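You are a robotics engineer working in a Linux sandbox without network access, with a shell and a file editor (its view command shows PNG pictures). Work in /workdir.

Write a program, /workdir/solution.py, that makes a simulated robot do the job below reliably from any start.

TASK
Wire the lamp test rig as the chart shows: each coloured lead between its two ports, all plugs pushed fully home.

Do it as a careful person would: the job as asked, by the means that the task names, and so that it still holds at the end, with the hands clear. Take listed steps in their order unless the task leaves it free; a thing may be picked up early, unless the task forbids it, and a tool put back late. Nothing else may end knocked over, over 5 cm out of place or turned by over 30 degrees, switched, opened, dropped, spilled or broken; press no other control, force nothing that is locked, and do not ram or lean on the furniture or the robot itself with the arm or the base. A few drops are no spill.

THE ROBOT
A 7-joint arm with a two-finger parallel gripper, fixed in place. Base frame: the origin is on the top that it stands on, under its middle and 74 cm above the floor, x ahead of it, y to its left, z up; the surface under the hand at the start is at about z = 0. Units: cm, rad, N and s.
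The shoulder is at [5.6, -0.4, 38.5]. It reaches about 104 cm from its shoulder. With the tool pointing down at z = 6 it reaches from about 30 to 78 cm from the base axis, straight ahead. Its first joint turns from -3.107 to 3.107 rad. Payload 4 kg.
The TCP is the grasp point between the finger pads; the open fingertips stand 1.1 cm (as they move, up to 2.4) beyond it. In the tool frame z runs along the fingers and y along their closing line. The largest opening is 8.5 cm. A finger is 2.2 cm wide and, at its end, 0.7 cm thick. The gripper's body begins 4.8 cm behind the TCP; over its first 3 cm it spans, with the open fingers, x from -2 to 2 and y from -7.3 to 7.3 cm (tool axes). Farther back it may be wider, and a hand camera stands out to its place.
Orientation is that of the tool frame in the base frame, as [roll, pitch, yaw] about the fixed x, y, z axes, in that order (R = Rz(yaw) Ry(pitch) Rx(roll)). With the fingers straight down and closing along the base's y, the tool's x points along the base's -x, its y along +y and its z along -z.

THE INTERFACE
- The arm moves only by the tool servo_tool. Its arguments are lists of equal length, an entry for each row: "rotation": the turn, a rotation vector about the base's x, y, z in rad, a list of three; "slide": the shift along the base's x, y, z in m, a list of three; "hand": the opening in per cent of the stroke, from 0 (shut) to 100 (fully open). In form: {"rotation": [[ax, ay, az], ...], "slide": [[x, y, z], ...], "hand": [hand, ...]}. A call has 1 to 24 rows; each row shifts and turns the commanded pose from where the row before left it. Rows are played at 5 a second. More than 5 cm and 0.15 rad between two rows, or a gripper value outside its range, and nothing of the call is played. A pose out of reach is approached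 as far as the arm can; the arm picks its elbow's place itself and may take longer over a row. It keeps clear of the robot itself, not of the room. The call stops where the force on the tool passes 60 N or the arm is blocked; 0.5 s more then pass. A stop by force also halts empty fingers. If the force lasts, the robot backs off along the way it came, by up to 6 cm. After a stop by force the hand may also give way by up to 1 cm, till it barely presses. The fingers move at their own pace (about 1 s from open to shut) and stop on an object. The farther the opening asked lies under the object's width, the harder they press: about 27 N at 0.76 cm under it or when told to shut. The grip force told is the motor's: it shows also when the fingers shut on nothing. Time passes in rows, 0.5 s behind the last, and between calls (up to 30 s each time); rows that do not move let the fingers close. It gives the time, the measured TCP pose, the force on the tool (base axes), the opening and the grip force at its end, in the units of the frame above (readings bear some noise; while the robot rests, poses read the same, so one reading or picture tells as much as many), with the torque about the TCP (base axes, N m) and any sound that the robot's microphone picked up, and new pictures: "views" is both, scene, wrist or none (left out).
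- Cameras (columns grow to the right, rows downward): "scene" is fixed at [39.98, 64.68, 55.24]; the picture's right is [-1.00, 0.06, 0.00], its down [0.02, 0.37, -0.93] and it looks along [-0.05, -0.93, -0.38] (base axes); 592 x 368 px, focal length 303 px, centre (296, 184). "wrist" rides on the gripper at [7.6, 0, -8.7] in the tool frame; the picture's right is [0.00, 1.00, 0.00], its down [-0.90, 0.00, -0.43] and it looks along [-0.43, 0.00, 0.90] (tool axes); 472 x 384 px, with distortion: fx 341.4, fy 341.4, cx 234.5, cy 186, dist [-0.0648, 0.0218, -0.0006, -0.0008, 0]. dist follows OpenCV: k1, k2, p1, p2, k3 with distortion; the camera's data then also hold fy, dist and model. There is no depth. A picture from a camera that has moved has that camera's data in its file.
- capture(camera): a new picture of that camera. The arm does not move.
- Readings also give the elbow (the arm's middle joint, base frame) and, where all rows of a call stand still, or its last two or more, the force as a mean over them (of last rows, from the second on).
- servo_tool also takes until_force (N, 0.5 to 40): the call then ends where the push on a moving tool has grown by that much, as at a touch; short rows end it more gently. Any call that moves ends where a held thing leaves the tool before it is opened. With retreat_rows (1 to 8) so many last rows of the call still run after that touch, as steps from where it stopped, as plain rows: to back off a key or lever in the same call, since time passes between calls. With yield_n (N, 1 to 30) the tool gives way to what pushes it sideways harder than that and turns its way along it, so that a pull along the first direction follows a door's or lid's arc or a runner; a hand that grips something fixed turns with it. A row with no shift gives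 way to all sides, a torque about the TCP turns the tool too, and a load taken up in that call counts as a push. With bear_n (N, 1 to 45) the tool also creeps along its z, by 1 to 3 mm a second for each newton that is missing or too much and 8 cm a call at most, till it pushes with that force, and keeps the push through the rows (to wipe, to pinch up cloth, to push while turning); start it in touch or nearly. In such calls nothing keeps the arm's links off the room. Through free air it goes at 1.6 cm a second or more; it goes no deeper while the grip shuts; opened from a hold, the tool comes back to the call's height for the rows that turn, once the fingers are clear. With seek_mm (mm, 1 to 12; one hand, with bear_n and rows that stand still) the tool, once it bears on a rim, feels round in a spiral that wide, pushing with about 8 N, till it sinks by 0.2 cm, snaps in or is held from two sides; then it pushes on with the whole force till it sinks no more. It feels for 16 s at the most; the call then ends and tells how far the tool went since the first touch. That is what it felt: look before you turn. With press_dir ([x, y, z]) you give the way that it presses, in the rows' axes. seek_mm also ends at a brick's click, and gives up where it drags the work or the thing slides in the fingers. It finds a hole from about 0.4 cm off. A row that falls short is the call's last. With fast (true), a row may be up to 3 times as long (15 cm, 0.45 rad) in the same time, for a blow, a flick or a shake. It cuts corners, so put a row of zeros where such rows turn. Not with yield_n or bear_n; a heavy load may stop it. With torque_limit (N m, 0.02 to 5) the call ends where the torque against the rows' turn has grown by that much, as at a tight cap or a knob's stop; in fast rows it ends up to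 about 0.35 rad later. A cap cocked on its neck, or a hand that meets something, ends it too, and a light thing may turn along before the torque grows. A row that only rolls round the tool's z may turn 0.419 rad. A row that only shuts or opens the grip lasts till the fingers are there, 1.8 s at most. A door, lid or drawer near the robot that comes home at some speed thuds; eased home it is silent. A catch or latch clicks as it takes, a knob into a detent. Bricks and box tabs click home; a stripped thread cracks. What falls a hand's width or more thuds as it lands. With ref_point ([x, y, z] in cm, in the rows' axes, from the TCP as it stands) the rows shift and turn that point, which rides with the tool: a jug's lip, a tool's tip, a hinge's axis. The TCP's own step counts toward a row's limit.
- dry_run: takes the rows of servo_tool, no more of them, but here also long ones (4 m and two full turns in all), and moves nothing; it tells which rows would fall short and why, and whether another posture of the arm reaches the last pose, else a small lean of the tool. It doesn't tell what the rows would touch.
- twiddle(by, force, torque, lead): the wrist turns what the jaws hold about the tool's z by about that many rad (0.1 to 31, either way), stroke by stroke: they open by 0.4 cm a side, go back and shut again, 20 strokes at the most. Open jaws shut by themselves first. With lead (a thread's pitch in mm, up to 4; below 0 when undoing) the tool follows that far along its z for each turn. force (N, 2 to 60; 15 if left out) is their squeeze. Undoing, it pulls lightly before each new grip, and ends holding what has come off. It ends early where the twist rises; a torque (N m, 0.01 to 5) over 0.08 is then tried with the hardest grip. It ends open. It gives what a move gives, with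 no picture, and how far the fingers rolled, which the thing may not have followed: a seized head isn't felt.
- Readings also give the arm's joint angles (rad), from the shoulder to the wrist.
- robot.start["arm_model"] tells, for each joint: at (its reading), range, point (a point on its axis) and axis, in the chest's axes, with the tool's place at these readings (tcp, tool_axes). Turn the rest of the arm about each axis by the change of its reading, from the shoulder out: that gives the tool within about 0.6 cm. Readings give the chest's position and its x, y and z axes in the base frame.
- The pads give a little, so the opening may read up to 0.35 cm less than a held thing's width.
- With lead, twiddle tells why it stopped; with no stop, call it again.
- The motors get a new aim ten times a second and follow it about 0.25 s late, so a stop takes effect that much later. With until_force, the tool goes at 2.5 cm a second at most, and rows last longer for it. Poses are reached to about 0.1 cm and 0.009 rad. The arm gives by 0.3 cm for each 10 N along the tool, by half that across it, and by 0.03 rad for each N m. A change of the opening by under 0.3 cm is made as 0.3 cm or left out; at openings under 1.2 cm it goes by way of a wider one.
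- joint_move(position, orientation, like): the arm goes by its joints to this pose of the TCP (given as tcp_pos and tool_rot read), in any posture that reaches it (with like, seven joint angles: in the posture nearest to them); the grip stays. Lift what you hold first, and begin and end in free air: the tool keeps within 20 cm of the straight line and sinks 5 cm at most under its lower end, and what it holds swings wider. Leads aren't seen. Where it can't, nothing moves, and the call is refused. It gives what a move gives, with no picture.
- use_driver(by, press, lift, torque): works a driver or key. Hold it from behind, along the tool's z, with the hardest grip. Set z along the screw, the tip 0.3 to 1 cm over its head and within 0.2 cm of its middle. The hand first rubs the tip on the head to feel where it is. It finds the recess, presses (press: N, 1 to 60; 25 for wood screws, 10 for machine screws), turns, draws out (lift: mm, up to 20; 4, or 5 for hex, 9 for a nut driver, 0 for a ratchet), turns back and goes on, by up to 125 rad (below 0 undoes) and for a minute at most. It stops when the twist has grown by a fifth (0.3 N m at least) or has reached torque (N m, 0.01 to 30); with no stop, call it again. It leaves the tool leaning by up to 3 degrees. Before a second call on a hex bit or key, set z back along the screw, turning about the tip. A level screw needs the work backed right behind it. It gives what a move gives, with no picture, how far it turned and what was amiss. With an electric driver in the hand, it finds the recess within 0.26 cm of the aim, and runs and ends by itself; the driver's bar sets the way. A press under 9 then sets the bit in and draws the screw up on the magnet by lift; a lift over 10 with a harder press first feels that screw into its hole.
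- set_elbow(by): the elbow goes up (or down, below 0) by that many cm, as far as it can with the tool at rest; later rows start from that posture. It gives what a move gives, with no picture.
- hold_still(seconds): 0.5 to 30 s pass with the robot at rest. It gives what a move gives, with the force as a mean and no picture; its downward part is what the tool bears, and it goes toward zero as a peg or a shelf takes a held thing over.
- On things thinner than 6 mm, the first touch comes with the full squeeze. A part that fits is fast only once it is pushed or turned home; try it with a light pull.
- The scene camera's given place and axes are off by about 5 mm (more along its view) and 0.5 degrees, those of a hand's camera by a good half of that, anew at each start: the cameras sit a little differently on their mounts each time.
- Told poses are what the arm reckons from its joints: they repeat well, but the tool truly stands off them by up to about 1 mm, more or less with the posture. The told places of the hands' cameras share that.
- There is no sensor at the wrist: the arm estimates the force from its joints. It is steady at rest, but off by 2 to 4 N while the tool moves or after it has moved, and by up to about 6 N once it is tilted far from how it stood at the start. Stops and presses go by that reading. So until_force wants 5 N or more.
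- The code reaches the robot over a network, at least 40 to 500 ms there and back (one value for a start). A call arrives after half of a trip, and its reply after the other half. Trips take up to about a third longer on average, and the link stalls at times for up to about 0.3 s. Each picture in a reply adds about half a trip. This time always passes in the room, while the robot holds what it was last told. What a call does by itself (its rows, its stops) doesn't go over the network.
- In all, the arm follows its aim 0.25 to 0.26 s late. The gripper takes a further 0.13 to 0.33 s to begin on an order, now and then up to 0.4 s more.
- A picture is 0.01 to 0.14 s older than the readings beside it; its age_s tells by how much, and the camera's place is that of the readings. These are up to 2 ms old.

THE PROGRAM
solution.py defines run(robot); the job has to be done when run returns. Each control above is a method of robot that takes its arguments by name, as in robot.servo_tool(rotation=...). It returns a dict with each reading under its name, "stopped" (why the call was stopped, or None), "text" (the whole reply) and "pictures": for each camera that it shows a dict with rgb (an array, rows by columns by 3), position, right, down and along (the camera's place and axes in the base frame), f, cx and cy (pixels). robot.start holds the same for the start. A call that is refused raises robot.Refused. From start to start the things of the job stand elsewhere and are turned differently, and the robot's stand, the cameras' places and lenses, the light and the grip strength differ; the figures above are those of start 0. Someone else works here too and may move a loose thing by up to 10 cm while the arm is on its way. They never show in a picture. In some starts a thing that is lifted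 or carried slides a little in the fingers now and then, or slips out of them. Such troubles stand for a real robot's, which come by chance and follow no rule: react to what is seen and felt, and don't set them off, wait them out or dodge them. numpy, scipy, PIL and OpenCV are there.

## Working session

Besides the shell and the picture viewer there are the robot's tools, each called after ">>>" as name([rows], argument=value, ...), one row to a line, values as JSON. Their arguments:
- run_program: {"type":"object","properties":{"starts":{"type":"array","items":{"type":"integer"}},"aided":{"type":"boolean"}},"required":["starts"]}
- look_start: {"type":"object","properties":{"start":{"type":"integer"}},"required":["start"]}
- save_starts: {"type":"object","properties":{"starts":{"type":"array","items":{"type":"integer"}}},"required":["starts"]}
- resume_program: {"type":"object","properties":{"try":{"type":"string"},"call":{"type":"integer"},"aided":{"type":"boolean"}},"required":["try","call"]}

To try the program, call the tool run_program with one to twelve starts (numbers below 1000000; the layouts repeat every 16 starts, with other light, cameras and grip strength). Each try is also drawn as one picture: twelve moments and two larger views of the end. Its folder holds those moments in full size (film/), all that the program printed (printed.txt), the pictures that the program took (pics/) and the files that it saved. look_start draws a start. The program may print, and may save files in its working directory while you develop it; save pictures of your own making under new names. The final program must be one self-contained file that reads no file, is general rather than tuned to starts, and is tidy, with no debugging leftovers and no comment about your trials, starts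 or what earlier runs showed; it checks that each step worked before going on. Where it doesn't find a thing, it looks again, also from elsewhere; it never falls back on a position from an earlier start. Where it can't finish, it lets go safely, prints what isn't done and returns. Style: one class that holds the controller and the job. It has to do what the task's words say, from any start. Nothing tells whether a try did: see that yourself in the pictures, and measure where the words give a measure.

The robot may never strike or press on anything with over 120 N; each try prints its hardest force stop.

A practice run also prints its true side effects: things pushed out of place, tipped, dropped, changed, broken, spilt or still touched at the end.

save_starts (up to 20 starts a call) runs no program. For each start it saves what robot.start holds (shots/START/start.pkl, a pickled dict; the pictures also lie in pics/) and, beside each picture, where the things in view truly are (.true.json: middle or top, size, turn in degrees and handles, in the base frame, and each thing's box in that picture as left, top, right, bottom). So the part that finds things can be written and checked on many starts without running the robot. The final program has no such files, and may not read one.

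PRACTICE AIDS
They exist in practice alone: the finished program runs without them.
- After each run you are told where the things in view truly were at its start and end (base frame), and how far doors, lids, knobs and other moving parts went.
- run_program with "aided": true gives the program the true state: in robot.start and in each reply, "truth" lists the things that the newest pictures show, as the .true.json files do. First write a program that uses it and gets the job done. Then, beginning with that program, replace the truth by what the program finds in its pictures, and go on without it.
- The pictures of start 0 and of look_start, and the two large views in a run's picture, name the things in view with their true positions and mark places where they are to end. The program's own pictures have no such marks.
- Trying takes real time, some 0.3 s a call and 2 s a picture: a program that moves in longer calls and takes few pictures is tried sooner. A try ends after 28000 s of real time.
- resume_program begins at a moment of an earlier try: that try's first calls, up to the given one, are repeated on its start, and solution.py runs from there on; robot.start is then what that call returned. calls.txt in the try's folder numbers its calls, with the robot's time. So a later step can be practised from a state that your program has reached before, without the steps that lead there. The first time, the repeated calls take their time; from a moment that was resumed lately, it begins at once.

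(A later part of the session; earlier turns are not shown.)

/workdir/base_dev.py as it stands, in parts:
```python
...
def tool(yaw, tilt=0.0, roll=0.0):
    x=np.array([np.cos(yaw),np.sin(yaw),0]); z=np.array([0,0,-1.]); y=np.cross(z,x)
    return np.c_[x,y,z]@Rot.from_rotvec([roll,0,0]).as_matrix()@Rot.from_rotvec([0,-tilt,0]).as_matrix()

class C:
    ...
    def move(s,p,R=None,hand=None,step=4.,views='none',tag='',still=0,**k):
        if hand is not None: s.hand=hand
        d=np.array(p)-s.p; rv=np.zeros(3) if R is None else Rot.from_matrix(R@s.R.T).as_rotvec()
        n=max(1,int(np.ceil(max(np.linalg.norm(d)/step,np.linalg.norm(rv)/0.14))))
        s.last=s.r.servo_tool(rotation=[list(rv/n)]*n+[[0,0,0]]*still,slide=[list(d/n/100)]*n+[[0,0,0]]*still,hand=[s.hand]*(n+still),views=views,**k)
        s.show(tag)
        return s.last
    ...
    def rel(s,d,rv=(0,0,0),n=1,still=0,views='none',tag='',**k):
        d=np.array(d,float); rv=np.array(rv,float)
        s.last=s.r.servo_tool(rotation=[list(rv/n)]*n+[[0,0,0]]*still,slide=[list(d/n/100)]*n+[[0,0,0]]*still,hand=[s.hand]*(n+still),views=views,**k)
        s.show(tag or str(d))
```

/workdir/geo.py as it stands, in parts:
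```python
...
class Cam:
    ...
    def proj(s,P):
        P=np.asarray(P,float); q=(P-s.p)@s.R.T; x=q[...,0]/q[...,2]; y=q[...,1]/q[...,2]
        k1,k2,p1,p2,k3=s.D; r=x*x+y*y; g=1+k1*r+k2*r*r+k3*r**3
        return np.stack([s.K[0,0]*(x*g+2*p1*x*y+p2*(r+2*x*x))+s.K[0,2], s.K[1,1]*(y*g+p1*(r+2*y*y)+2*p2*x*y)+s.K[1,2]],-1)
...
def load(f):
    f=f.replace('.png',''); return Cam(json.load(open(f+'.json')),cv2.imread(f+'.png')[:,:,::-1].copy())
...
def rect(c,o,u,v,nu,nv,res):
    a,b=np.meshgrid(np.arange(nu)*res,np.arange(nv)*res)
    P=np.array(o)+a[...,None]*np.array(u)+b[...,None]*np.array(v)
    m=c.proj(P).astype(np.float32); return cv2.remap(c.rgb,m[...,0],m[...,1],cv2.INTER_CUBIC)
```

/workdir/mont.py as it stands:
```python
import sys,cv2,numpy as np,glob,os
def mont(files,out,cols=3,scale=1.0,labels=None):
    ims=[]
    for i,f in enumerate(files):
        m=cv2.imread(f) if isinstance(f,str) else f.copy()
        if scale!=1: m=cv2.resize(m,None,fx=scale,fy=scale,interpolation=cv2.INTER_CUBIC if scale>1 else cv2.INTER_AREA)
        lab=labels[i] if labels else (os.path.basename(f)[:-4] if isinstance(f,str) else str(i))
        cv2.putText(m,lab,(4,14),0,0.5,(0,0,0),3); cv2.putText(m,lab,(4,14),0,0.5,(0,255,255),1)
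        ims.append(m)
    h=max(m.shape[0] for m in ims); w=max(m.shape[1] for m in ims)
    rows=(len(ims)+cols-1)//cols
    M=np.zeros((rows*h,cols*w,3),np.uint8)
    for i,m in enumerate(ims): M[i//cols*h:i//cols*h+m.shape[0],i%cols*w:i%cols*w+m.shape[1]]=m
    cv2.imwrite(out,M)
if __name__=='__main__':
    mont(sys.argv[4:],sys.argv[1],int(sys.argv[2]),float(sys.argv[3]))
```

View /workdir/v/a.png

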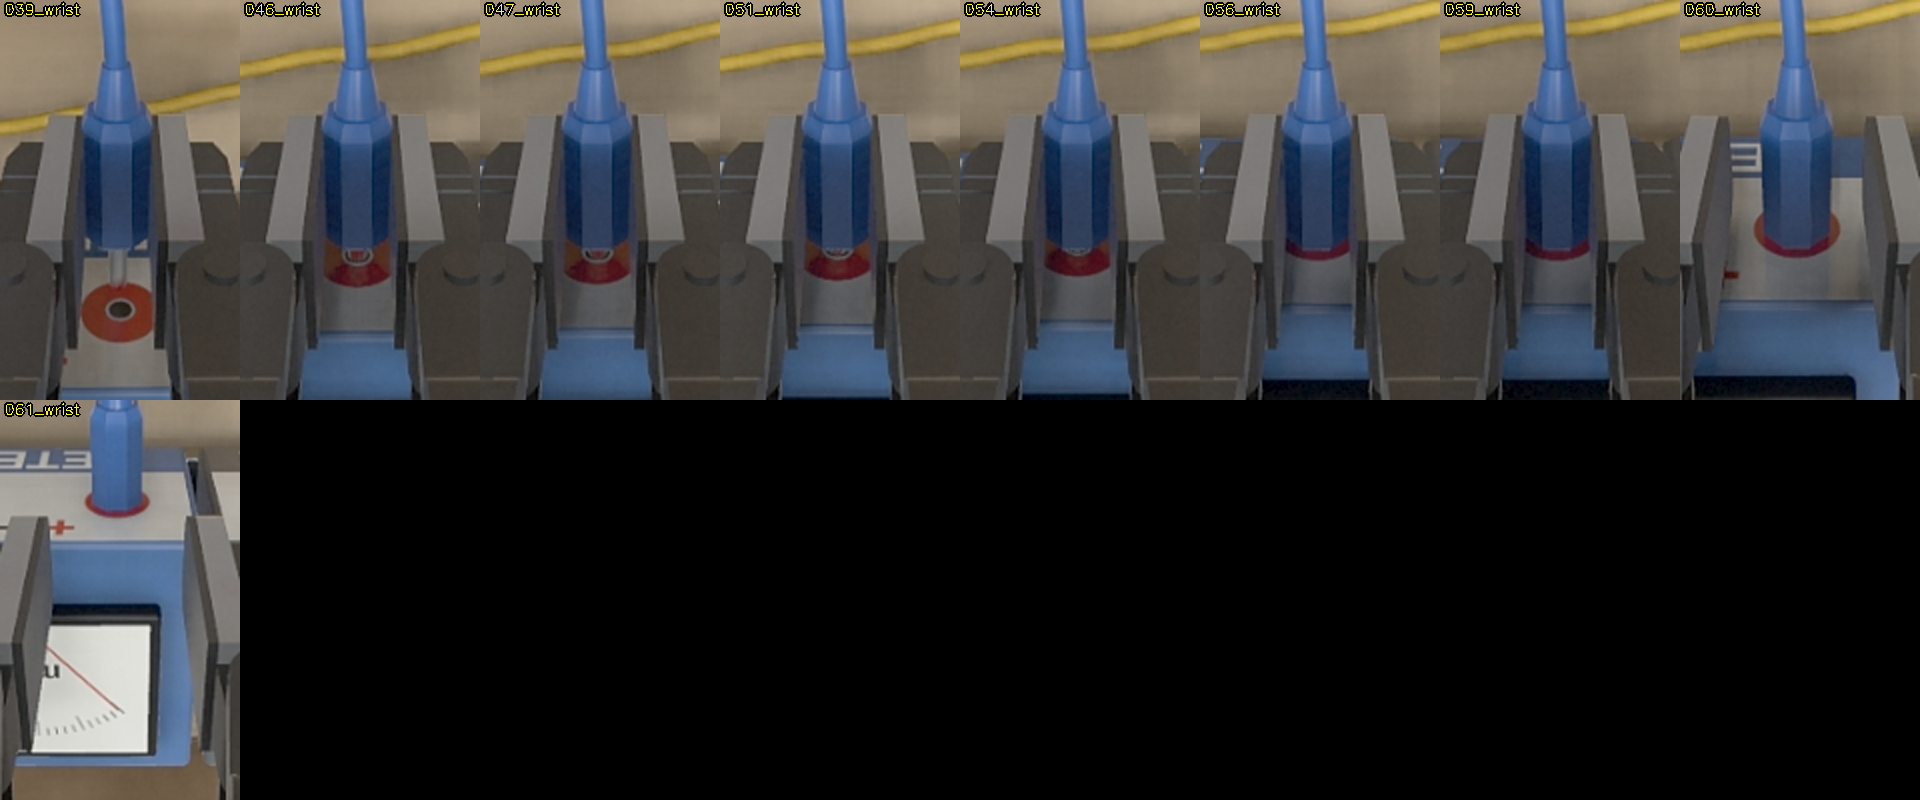

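>>> save_starts(starts=[16,17,18,19,20,21,22,23,24,25,26,27,28,29,30,31])

```text
shots/16: start.pkl, pics/000_scene.true.json, pics/000_wrist.true.json
shots/17: start.pkl, pics/000_scene.true.json, pics/000_wrist.true.json
shots/18: start.pkl, pics/000_scene.true.json, pics/000_wrist.true.json
shots/19: start.pkl, pics/000_scene.true.json, pics/000_wrist.true.json
shots/20: start.pkl, pics/000_scene.true.json, pics/000_wrist.true.json
shots/21: start.pkl, pics/000_scene.true.json, pics/000_wrist.true.json
shots/22: start.pkl, pics/000_scene.true.json, pics/000_wrist.true.json
shots/23: start.pkl, pics/000_scene.true.json, pics/000_wrist.true.json
shots/24: start.pkl, pics/000_scene.true.json, pics/000_wrist.true.json
shots/25: start.pkl, pics/000_scene.true.json, pics/000_wrist.true.json
shots/26: start.pkl, pics/000_scene.true.json, pics/000_wrist.true.json
shots/27: start.pkl, pics/000_scene.true.json, pics/000_wrist.true.json
shots/28: start.pkl, pics/000_scene.true.json, pics/000_wrist.true.json
shots/29: start.pkl, pics/000_scene.true.json, pics/000_wrist.true.json
shots/30: start.pkl, pics/000_scene.true.json, pics/000_wrist.true.json
shots/31: start.pkl, pics/000_scene.true.json, pics/000_wrist.true.json
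```

>>> save_starts(starts=[32,33,34,35,36,37,38,39,40,41,42,43,44,45,46,47])

```text
shots/32: start.pkl, pics/000_scene.true.json, pics/000_wrist.true.json
shots/33: start.pkl, pics/000_scene.true.json, pics/000_wrist.true.json
shots/34: start.pkl, pics/000_scene.true.json, pics/000_wrist.true.json
shots/35: start.pkl, pics/000_scene.true.json, pics/000_wrist.true.json
shots/36: start.pkl, pics/000_scene.true.json, pics/000_wrist.true.json
shots/37: start.pkl, pics/000_scene.true.json, pics/000_wrist.true.json
shots/38: start.pkl, pics/000_scene.true.json, pics/000_wrist.true.json
shots/39: start.pkl, pics/000_scene.true.json, pics/000_wrist.true.json
shots/40: start.pkl, pics/000_scene.true.json, pics/000_wrist.true.json
shots/41: start.pkl, pics/000_scene.true.json, pics/000_wrist.true.json
shots/42: start.pkl, pics/000_scene.true.json, pics/000_wrist.true.json
shots/43: start.pkl, pics/000_scene.true.json, pics/000_wrist.true.json
shots/44: start.pkl, pics/000_scene.true.json, pics/000_wrist.true.json
shots/45: start.pkl, pics/000_scene.true.json, pics/000_wrist.true.json
shots/46: start.pkl, pics/000_scene.true.json, pics/000_wrist.true.json
shots/47: start.pkl, pics/000_scene.true.json, pics/000_wrist.true.json
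```

```bash
cd /workdir
python3 -c "
from geo import *
import pickle
from mont import mont
ims=[]
for i in range(16):
    d=pickle.load(open(f'shots/{i}/start.pkl','rb')); c=Cam(d['pictures']['scene'])
    T=[t for t in json.load(open(f'shots/{i}/pics/000_scene.true.json'))['things']+json.load(open(f'shots/{i}/pics/000_wrist.true.json'))['things'] if t['name']=='green test lead'][0]
    a,b=np.array(T['corners'][0]),np.array(T['corners'][1]); u=(b-a)/np.linalg.norm(b-a); n=np.array([u[1],-u[0],0])
    ang=np.round(np.arctan2(n[1],n[0])/(np.pi/4))*np.pi/4; n=np.array([np.cos(ang),np.sin(ang),0]); u=np.array([-n[1],n[0],0])
    o=(a+b)/2-n*36-u*38; o[2]=6.25
    ims.append(rect(c,o,u,n,470,280,0.15)[:,:,::-1].copy())
mont(ims,'v/a.png',4,1)
"
```

```text
<string>:9: RuntimeWarning: invalid value encountered in divide
```

View /workdir/v/a.png

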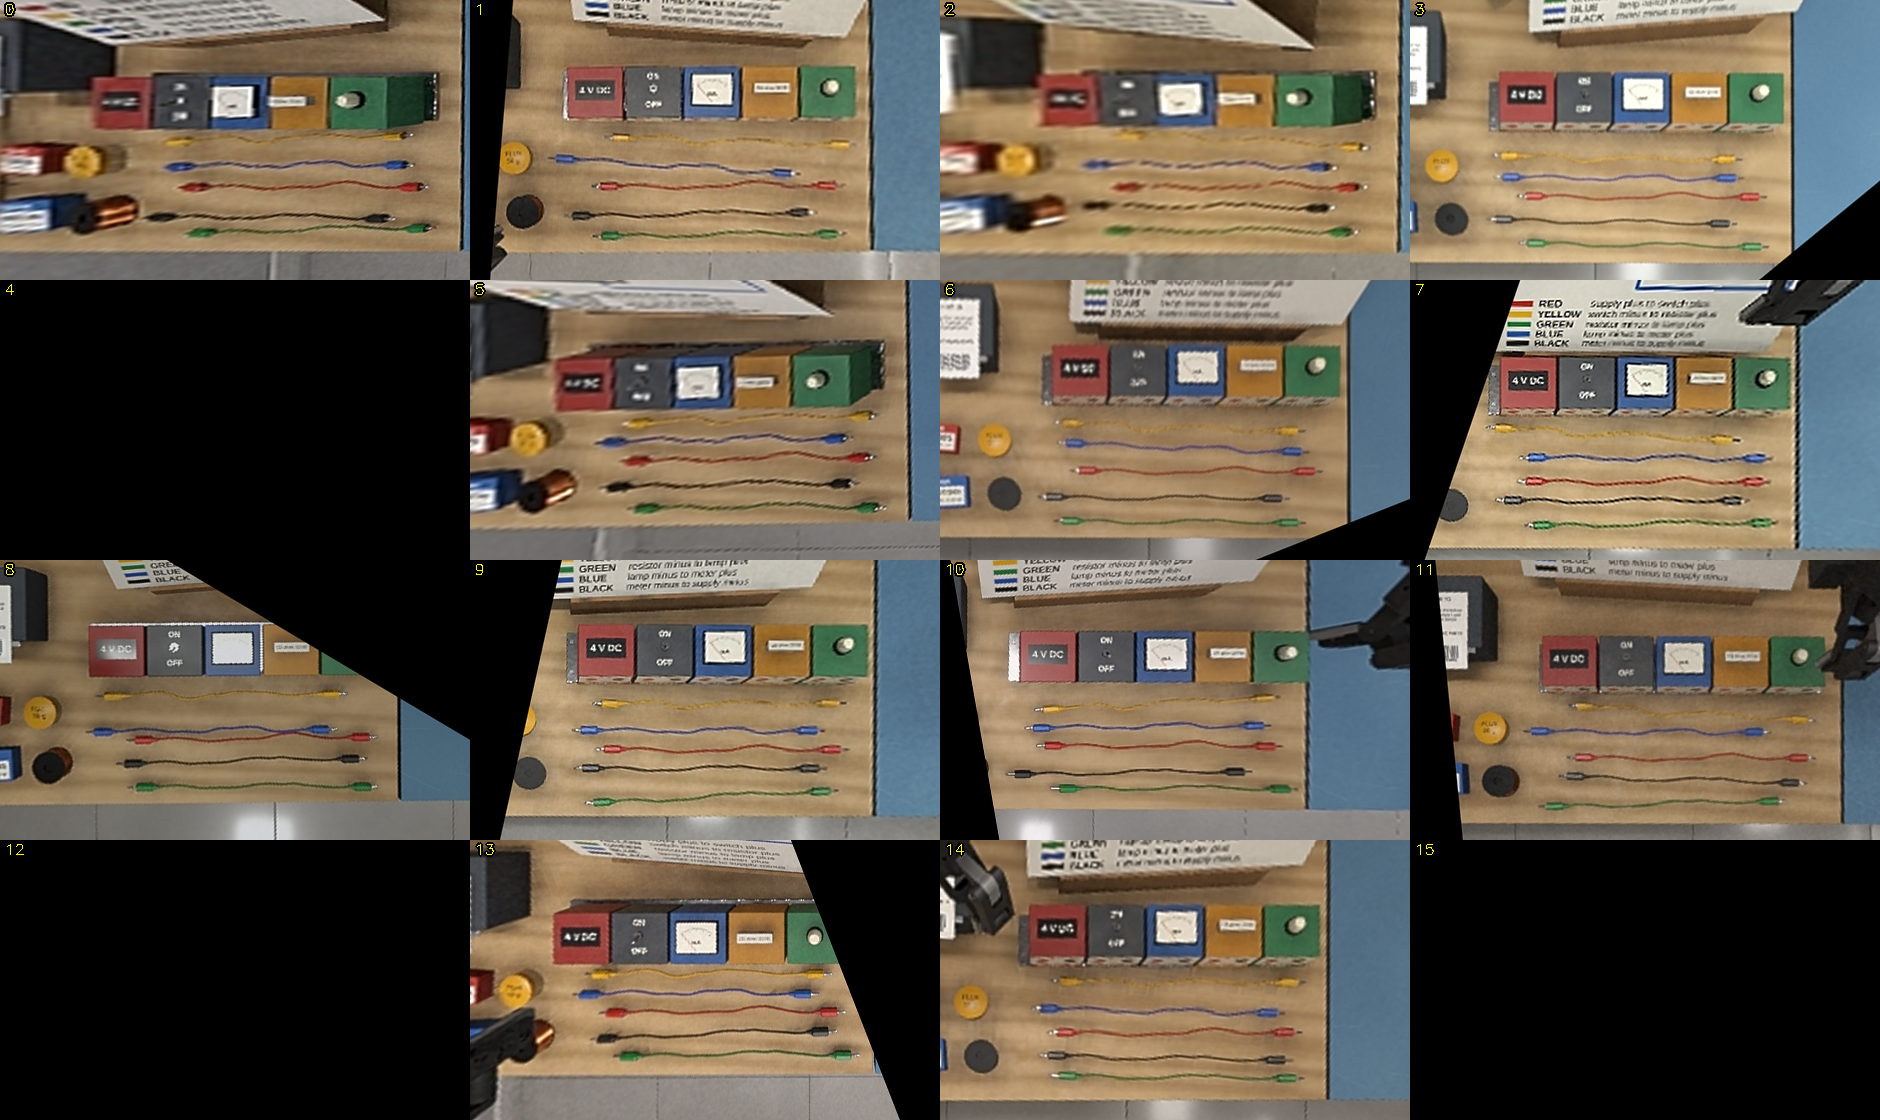

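```bash
cd /workdir; cat base_dev.py > solution.py; cat >> solution.py <<'EOF'
def run(robot):
    c=C(robot)
    c.move([45,-29,42])
    c.last=robot.joint_move(position=[38.8,44,43],orientation=list(Rot.from_matrix(tool(np.pi/2-0.06)).as_euler('xyz')),like=[0.9,0.6,0,1.0,0,1.5,-0.6])
    c.move([38.8,44,43],tool(np.pi/2-0.06,-0.38),hand=26,views='both',still=4)
    c.move([38.8,44,43],tool(-0.06,0,-0.38),hand=26,views='both',still=2)
    c.move([45,20,43],tool(0),hand=26)
    c.move([58,-15,25],tool(np.pi/2),hand=26)
    for roll in [0,0.2,0.35,0.5,0.65]:
        R=tool(np.pi/2,0,-roll)
        if R[0,2]>0: R=tool(np.pi/2,0,roll)
        tip=np.array([55,-14,0.65+1.85*np.sin(roll)])
        c.move(tip-2.4*R[:,2]+[0,0,3],R)
        c.move(tip-2.4*R[:,2],R)
        c.move(tip-2.4*R[:,2]+[-6,0,0],R,step=0.3,until_force=5,views='wrist')
        t=c.p+2.4*c.R[:,2]; print('ROLL',roll,'tip d',t[0]-48.38,'z',t[2])
        c.move(c.p+[3,0,1])
    # table touch
    for hand in [26,0]:
        c.move([57.3,-14,4],tool(np.pi/2),hand=hand if hand==0 else 8)
        c.move([57.3,-14,1.5],step=0.2,until_force=5,tag='table')
        c.move([57.3,-14,9])
    # top drag of yellow right plug (50.5,1.1)
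    c.move([50.3,1.0,9],tool(0),hand=0,views='wrist')
    c.move([50.3,1.0,4.3],tool(0),views='wrist')
    c.move([50.3,1.0,2.5],step=0.2,until_force=6,views='wrist',tag='press')
    c.rel([0,0,-0.1],still=2)
    c.rel([3,0,0],n=8,views='wrist')
    c.rel([0,0,6],n=2,views='wrist')
    c.move([60,-15,35],tool(0),hand=100,views='both')
EOF
```

```text
(no output)
```

>>> run_program(starts=[0], aided=true)

```text
start 0: the program ran to its end; ended at 90 s after 39 calls; force stops 0; side effects: none; picture: runs/012_start0/film.png
truly, at the start (base frame, cm): red test lead middle [59.0, -14.2, 0.3]; red banana plug middle [59.0, -32.4, 0.7], turned 12.0 degrees; red banana plug middle [59.0, 3.9, 0.7], turned 6.0 degrees; yellow test lead middle [51.0, -17.0, 0.3]; yellow banana plug middle [50.5, 1.1, 0.7], turned -32.0 degrees; green test lead middle [66.1, -13.1, 0.3]; green banana plug middle [66.5, -31.2, 0.7], turned -21.0 degrees; green banana plug middle [65.8, 5.0, 0.7], turned -51.0 degrees; blue test lead middle [55.5, -16.8, 0.3]; blue banana plug middle [55.6, -34.9, 0.7], turned -168.0 degrees; blue banana plug middle [55.4, 1.3, 0.7], turned -170.0 degrees; black test lead middle [64.1, -19.9, 0.3]; black banana plug middle [63.9, -38.0, 0.7], turned -23.0 degrees; black banana plug middle [64.2, -1.7, 0.7], turned -52.0 degrees; wiring chart middle [24.9, -17.9, 15.4], turned 95.0 degrees; address label middle [40.5, -52.5, 7.5], turned 90.0 degrees
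truly, at the end (base frame, cm): red test lead middle [59.0, -14.2, 0.3]; red banana plug middle [59.0, -32.4, 0.7], turned 8.0 degrees; red banana plug middle [59.0, 3.9, 0.7], turned 3.0 degrees; yellow test lead middle [52.3, -17.0, 0.6]; yellow banana plug middle [53.1, -35.2, 0.7], turned -178.0 degrees; yellow banana plug middle [52.1, 1.1, 0.7], turned 2.0 degrees; green test lead middle [66.1, -13.1, 0.3]; green banana plug middle [66.5, -31.2, 0.7], turned -21.0 degrees; green banana plug middle [65.8, 5.0, 0.7], turned -51.0 degrees; blue test lead middle [55.5, -16.8, 0.3]; blue banana plug middle [55.6, -35.0, 0.7], turned -97.0 degrees; blue banana plug middle [55.4, 1.3, 0.7], turned -142.0 degrees; black test lead middle [64.1, -19.9, 0.3]; black banana plug middle [63.9, -38.0, 0.7], turned -23.0 degrees; black banana plug middle [64.2, -1.7, 0.7], turned -52.0 degrees; wiring chart middle [24.9, -17.9, 15.4], turned 95.0 degrees
as the tool got ["stopped in row 20: the force on the tool changed by as much as was asked; the commanded pose now lies on the row's line, as far along as the tool got"]
ROLL 0.65 tip d 1.5213657122587279 z 1.9415292443096854
 t 62.7 [54.16, -13.94, 4.74] [-2.494, -0.002, 1.572] F [-0.1, 2.0, -1.0] w 2.16 0.0 stop None []
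 t 64.6 [57.42, -14.02, 4.05] [-3.14, 0.002, 1.569] F [-0.7, 0.7, 0.7] w 0.75 0.1 stop None []
table t 67.7 [57.36, -13.96, 2.41] [-3.138, 0.002, 1.569] F [0.3, 1.2, 0.7] w 0.75 0.1 stop stopped in row 11: the force on the tool changed by as much as was asked; the commanded pose now lies on the row's line, as far along as the tool got ["stopped in row 11: the force on the tool changed by as much as was asked; the commanded pose now lies on the row's line, as far along as the tool got"]
 t 69.0 [57.23, -13.99, 9.02] [-3.14, 0.002, 1.569] F [-0.1, 0.9, 0.0] w 0.75 0.0 stop None []
 t 70.6 [57.28, -14.02, 3.99] [3.141, 0.0, 1.567] F [-1.0, 0.4, 0.1] w 0.0 21.8 stop None []
table t 73.6 [57.32, -14.0, 2.38] [3.141, 0.0, 1.567] F [-1.0, 0.4, 0.9] w 0.0 22.0 stop stopped in row 11: the force on the tool changed by as much as was asked; the commanded pose now lies on the row's line, as far along as the tool got ["stopped in row 11: the force on the tool changed by as much as was asked; the commanded pose now lies on the row's line, as far along as the tool got"]
 t 74.7 [57.29, -14.02, 9.01] [3.14, 0.0, 1.569] F [-1.8, 0.8, -1.0] w 0.0 21.3 stop None []
 t 78.0 [50.35, 1.0, 9.03] [-3.14, -0.005, 0.0] F [-0.6, 0.3, 0.1] w 0.0 21.6 stop None []
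 t 79.5 [50.36, 1.0, 4.26] [-3.138, 0.005, 0.0] F [0.6, 1.5, -1.0] w 0.0 21.6 stop None []
press t 81.6 [50.32, 0.98, 3.67] [-3.138, 0.005, 0.0] F [-0.4, 0.8, 0.1] w 0.0 21.5 stop stopped in row 6: the force on the tool changed by as much as was asked; the commanded pose now lies on the row's line, as far along as the tool got ["stopped in row 6: the force on the tool changed by as much as was asked; the commanded pose now lies on the row's line, as far along as the tool got"]
[ 0.   0.  -0.1] t 83.0 [50.31, 0.98, 3.67] [-3.14, 0.003, 0.0] F [-0.8, 0.9, 2.0] w 0.0 17.0 stop None ['mean force: [-0.79, 0.89, 1.99]']
[3. 0. 0.] t 85.4 [53.43, 1.07, 3.68] [-3.138, 0.002, 0.0] F [0.4, 2.7, 3.1] w 0.0 17.4 stop None []
[0. 0. 6.] t 86.7 [53.32, 1.01, 9.56] [-3.138, 0.004, 0.0] F [-0.3, 2.1, 0.1] w 0.0 21.5 stop None []
 t 89.9 [59.96, -14.92, 34.95] [3.136, 0.0, 0.004] F [-0.9, 0.0, -0.3] w 8.52 0.1 stop None []
```

```bash
cd /workdir; grep -B1 ROLL runs/012_start0/printed.txt | cut -c1-140; ls runs/012_start0/pics/*.png | tr '\n' ' '; python3 -c "
from geo import *
from mont import mont
import glob,re
from scipy.spatial.transform import Rotation as Rot
L=open('runs/012_start0/printed.txt').read().split('\n')
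fs=sorted(glob.glob('runs/012_start0/pics/*scene.png'))
ims=[]
for f,l,k in zip(fs[1:3],L[1:3],[1,0]):
    v=[eval(x) for x in re.findall(r'\[[^\]]*\]',l)[:2]]; p=np.array(v[0]); R=Rot.from_euler('xyz',v[1]).as_matrix()
    m=rect(load(f),p-R[:,k]*10-R[:,2]*16,R[:,k],R[:,2],900,900,1/45)[:,:,::-1].copy()
    m=(255*(m/255.)**0.6).astype(np.uint8)
    for j in range(20): cv2.line(m,(j*45,0),(j*45,900),(0,200,255),1); cv2.putText(m,str(j-10),(j*45+2,890),0,0.5,(0,0,255),1); cv2.line(m,(0,j*45),(900,j*45),(0,200,255),1); cv2.putText(m,str(j-16),(2,j*45-2),0,0.5,(0,0,255),1)
    ims.append(m)
mont(ims,'v/a.png',2,1)
mont(sorted(glob.glob('runs/012_start0/pics/*wrist.png'))[3:15],'v/b.png',4,0.8)
"
```

```text
 t 29.6 [53.09, -14.09, 3.1] [-3.14, 0.002, 1.569] F [1.2, 0.1, 0.9] w 2.16 0.0 stop stopped in row 9: the force on the tool changed by as m
ROLL 0 tip d 4.706169016820127 z 0.7000078438462172
--
 t 37.3 [51.79, -14.09, 3.44] [-2.939, 0.009, 1.566] F [-0.6, 1.1, -0.6] w 2.16 0.2 stop stopped in row 16: the force on the tool changed by
ROLL 0.2 tip d 2.9270009543612474 z 1.0891795224789318
--
 t 45.2 [51.22, -14.02, 3.55] [-2.803, 0.002, 1.567] F [0.8, 0.7, -0.5] w 2.16 0.0 stop stopped in row 18: the force on the tool changed by 
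ROLL 0.35 tip d 2.0428046050057134 z 1.2862691747948114
--
 t 53.2 [51.26, -13.93, 3.68] [-2.65, 0.002, 1.575] F [1.7, 0.5, -1.3] w 2.16 0.0 stop stopped in row 19: the force on the tool changed by a
ROLL 0.5 tip d 1.747154498493373 z 1.5642069614852443
--
 t 61.6 [51.33, -13.94, 3.87] [-2.504, -0.002, 1.575] F [1.2, 0.7, -1.5] w 2.16 0.1 stop stopped in row 20: the force on the tool changed by
ROLL 0.65 tip d 1.5213657122587279 z 1.9415292443096854
runs/012_start0/pics/000_scene.png runs/012_start0/pics/000_wrist.png runs/012_start0/pics/004_scene.png runs/012_start0/pics/004_wrist.png runs/012_start0/pics/005_scene.png runs/012_start0/pics/005_wrist.png runs/012_start0/pics/011_wrist.png runs/012_start0/pics/016_wrist.png runs/012_start0/pics/021_wrist.png runs/012_start0/pics/026_wrist.png runs/012_start0/pics/031_wrist.png runs/012_start0/pics/042_wrist.png runs/012_start0/pics/043_wrist.png runs/012_start0/pics/045_wrist.png runs/012_start0/pics/047_wrist.png runs/012_start0/pics/049_wrist.png runs/012_start0/pics/050_scene.png runs/012_start0/pics/050_wrist.png 
```

View /workdir/v/a.png

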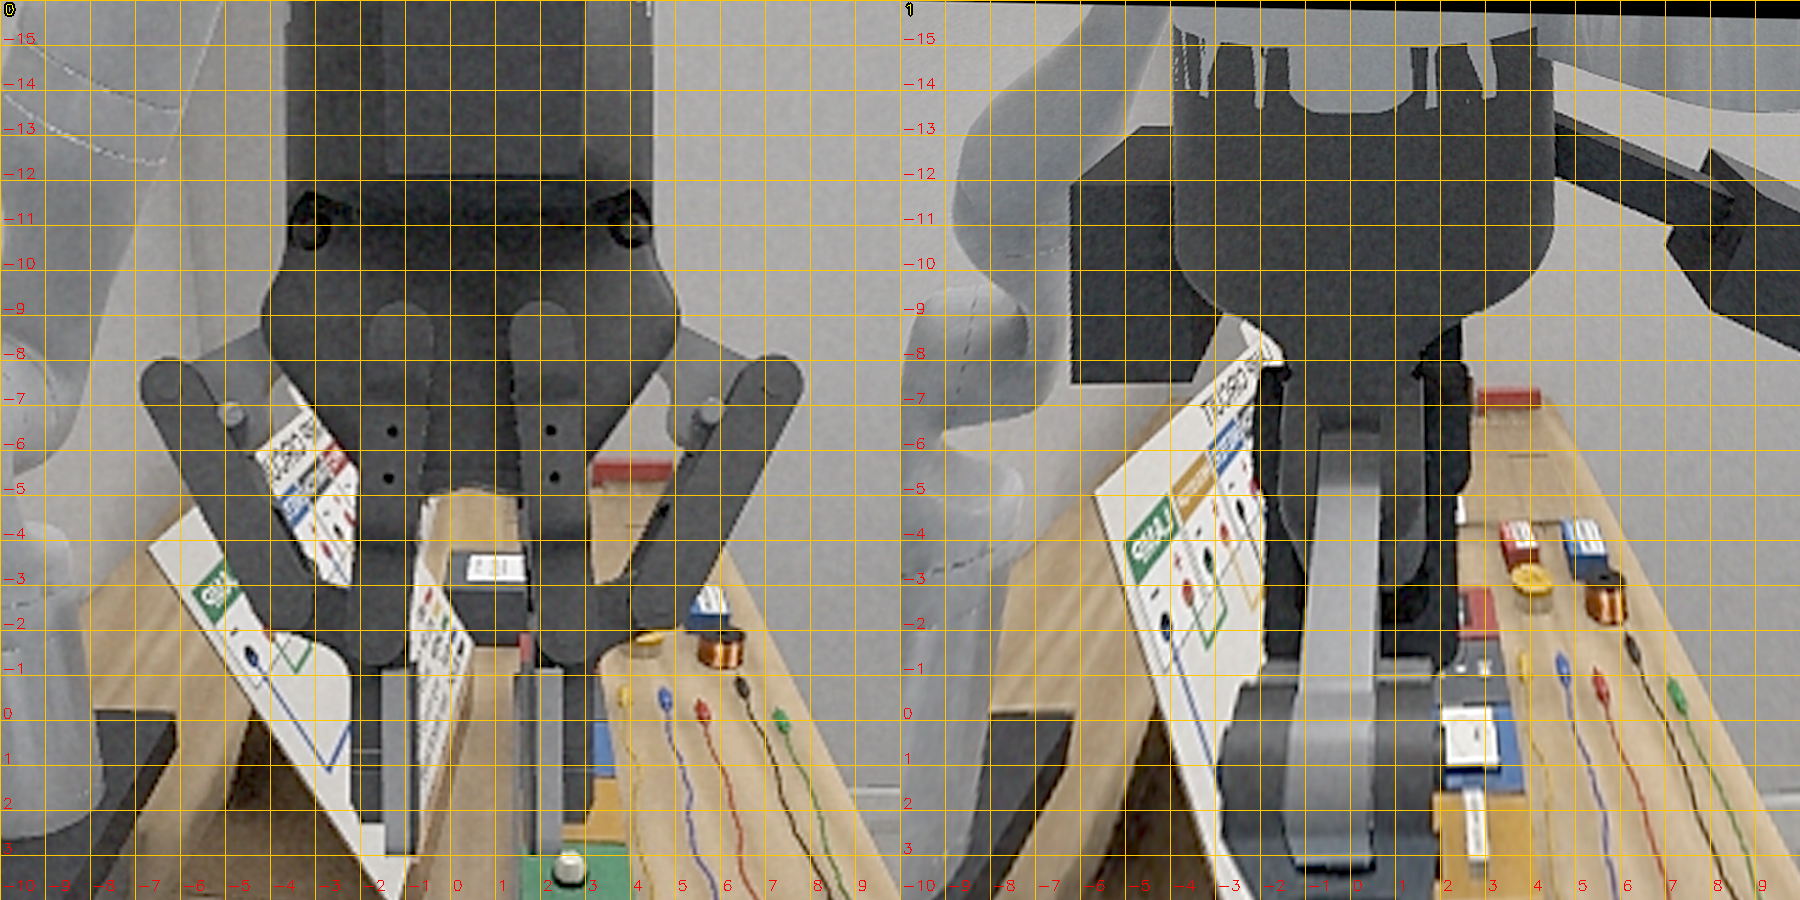

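View /workdir/v/b.png

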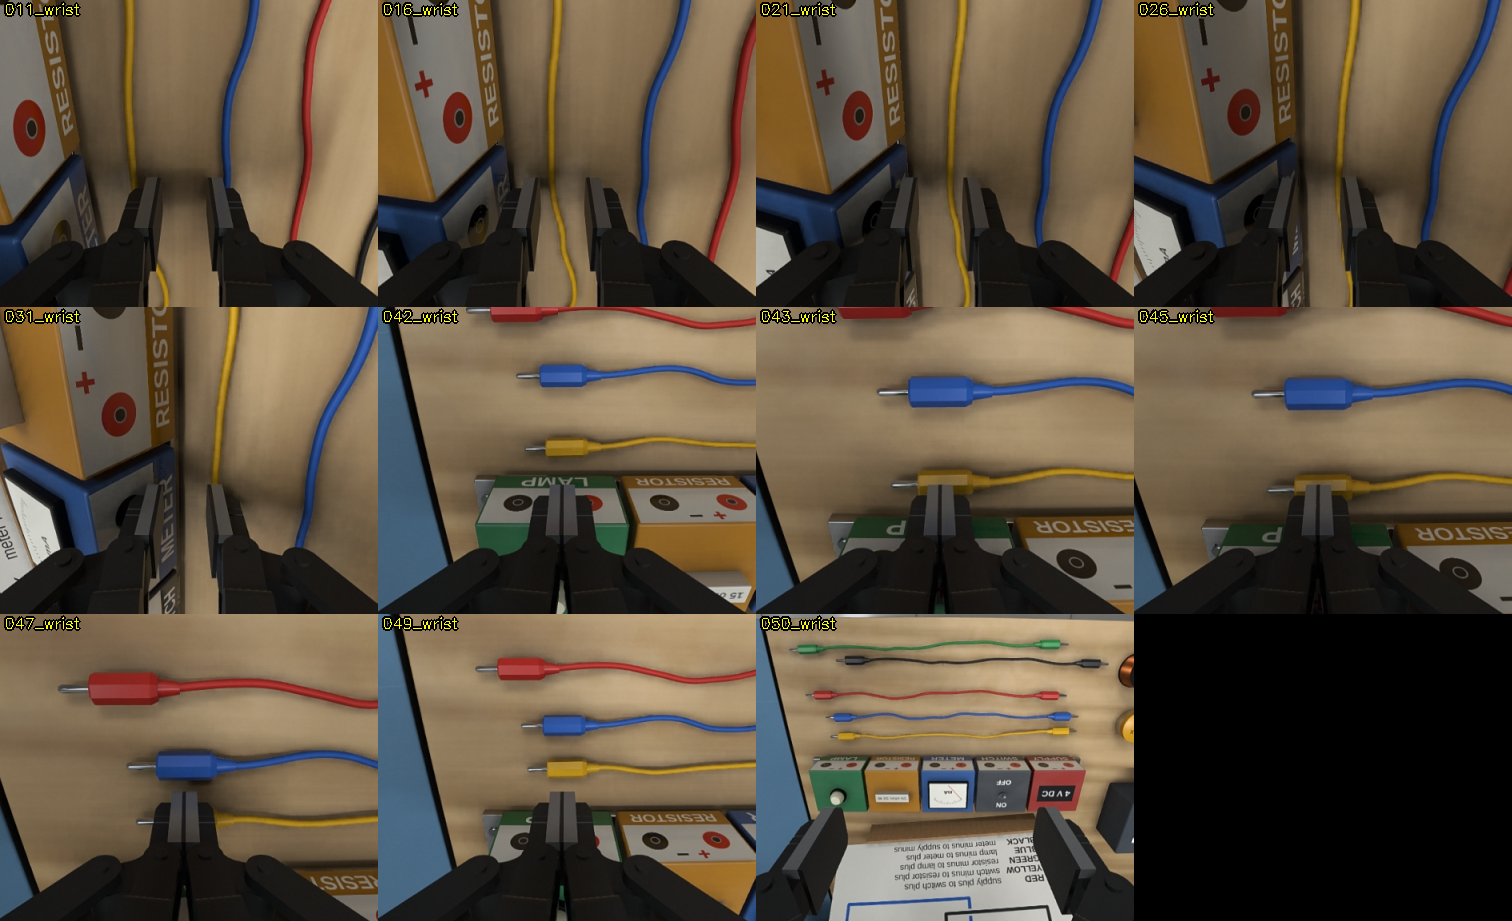

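```bash
cd /workdir
cat > t_coarse.py <<'EOF'
from geo import *
import pickle,time
from mont import mont
# rough truth
def truth(i):
    d=pickle.load(open(f'shots/{i}/start.pkl','rb'))
    return d
o={0:((48.38,-16.0),0),2:((48.38,-16),0),5:((48.38,-16),0)}
np.set_printoptions(precision=2,suppress=True,linewidth=160)
for i in [0,2,5,16,18,21,32,34,37]:
    c=Cam(truth(i)['pictures']['scene'])
    out=[]
    for k in range(5):
        P=np.array([[48.38-dx,-16+(k-2)*8.8+dy,6.25] for dx in (0.8,7.0) for dy in np.linspace(-3,3,7)])
        uv=c.proj(P).round().astype(int); v=np.median(c.rgb[uv[:,1],uv[:,0]],0)+4; out+=[np.log(v[0]/v[1]),np.log(v[2]/v[1])]
    P=np.array([[57,y,0] for y in np.linspace(-30,0,30)]);uv=c.proj(P).round().astype(int); v=np.median(c.rgb[uv[:,1],uv[:,0]],0)+4; out+=[np.log(v[0]/v[1]),np.log(v[2]/v[1])]
    print(i,np.array(out),v)
EOF
python3 t_coarse.py
```

```text
0 [ 0.87 -0.04 -0.02  0.04 -0.02  0.09  0.3  -0.51 -0.27 -0.26  0.13 -0.07] [138.  121.  112.5]
2 [ 0.83 -0.19  0.02 -0.03 -0.2   0.28  0.32 -0.82 -0.43 -0.36  0.17 -0.24] [190.  160.5 126.5]
5 [ 0.44 -0.11  0.15 -0.03  0.07  0.01  0.32 -0.49 -0.36 -0.36  0.19 -0.28] [153. 127.  96.]
16 [ 0.67 -0.13  0.03 -0.02 -0.09  0.23  0.31 -0.58 -0.34 -0.33  0.2  -0.35] [149.  121.5  86. ]
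18 [ 0.77 -0.1   0.04 -0.04 -0.14  0.21  0.39 -0.78 -0.47 -0.4   0.23 -0.38] [170.  134.5  92. ]
21 [ 0.84 -0.08  0.03  0.03 -0.24  0.29  0.36 -0.82 -0.55 -0.33  0.14 -0.21] [179.5 156.  126. ]
32 [ 0.88 -0.07 -0.05  0.05 -0.33  0.44  0.31 -0.71 -0.48 -0.28  0.15 -0.28] [178.5 153.  116. ]
34 [ 0.57 -0.05 -0.01  0.04 -0.22  0.33  0.28 -0.48 -0.37 -0.25  0.16 -0.27] [175.  149.5 114.5]
37 [ 0.63 -0.02 -0.04  0.06 -0.28  0.37  0.28 -0.58 -0.46 -0.27  0.14 -0.2 ] [183.5 160.  130.5]
```

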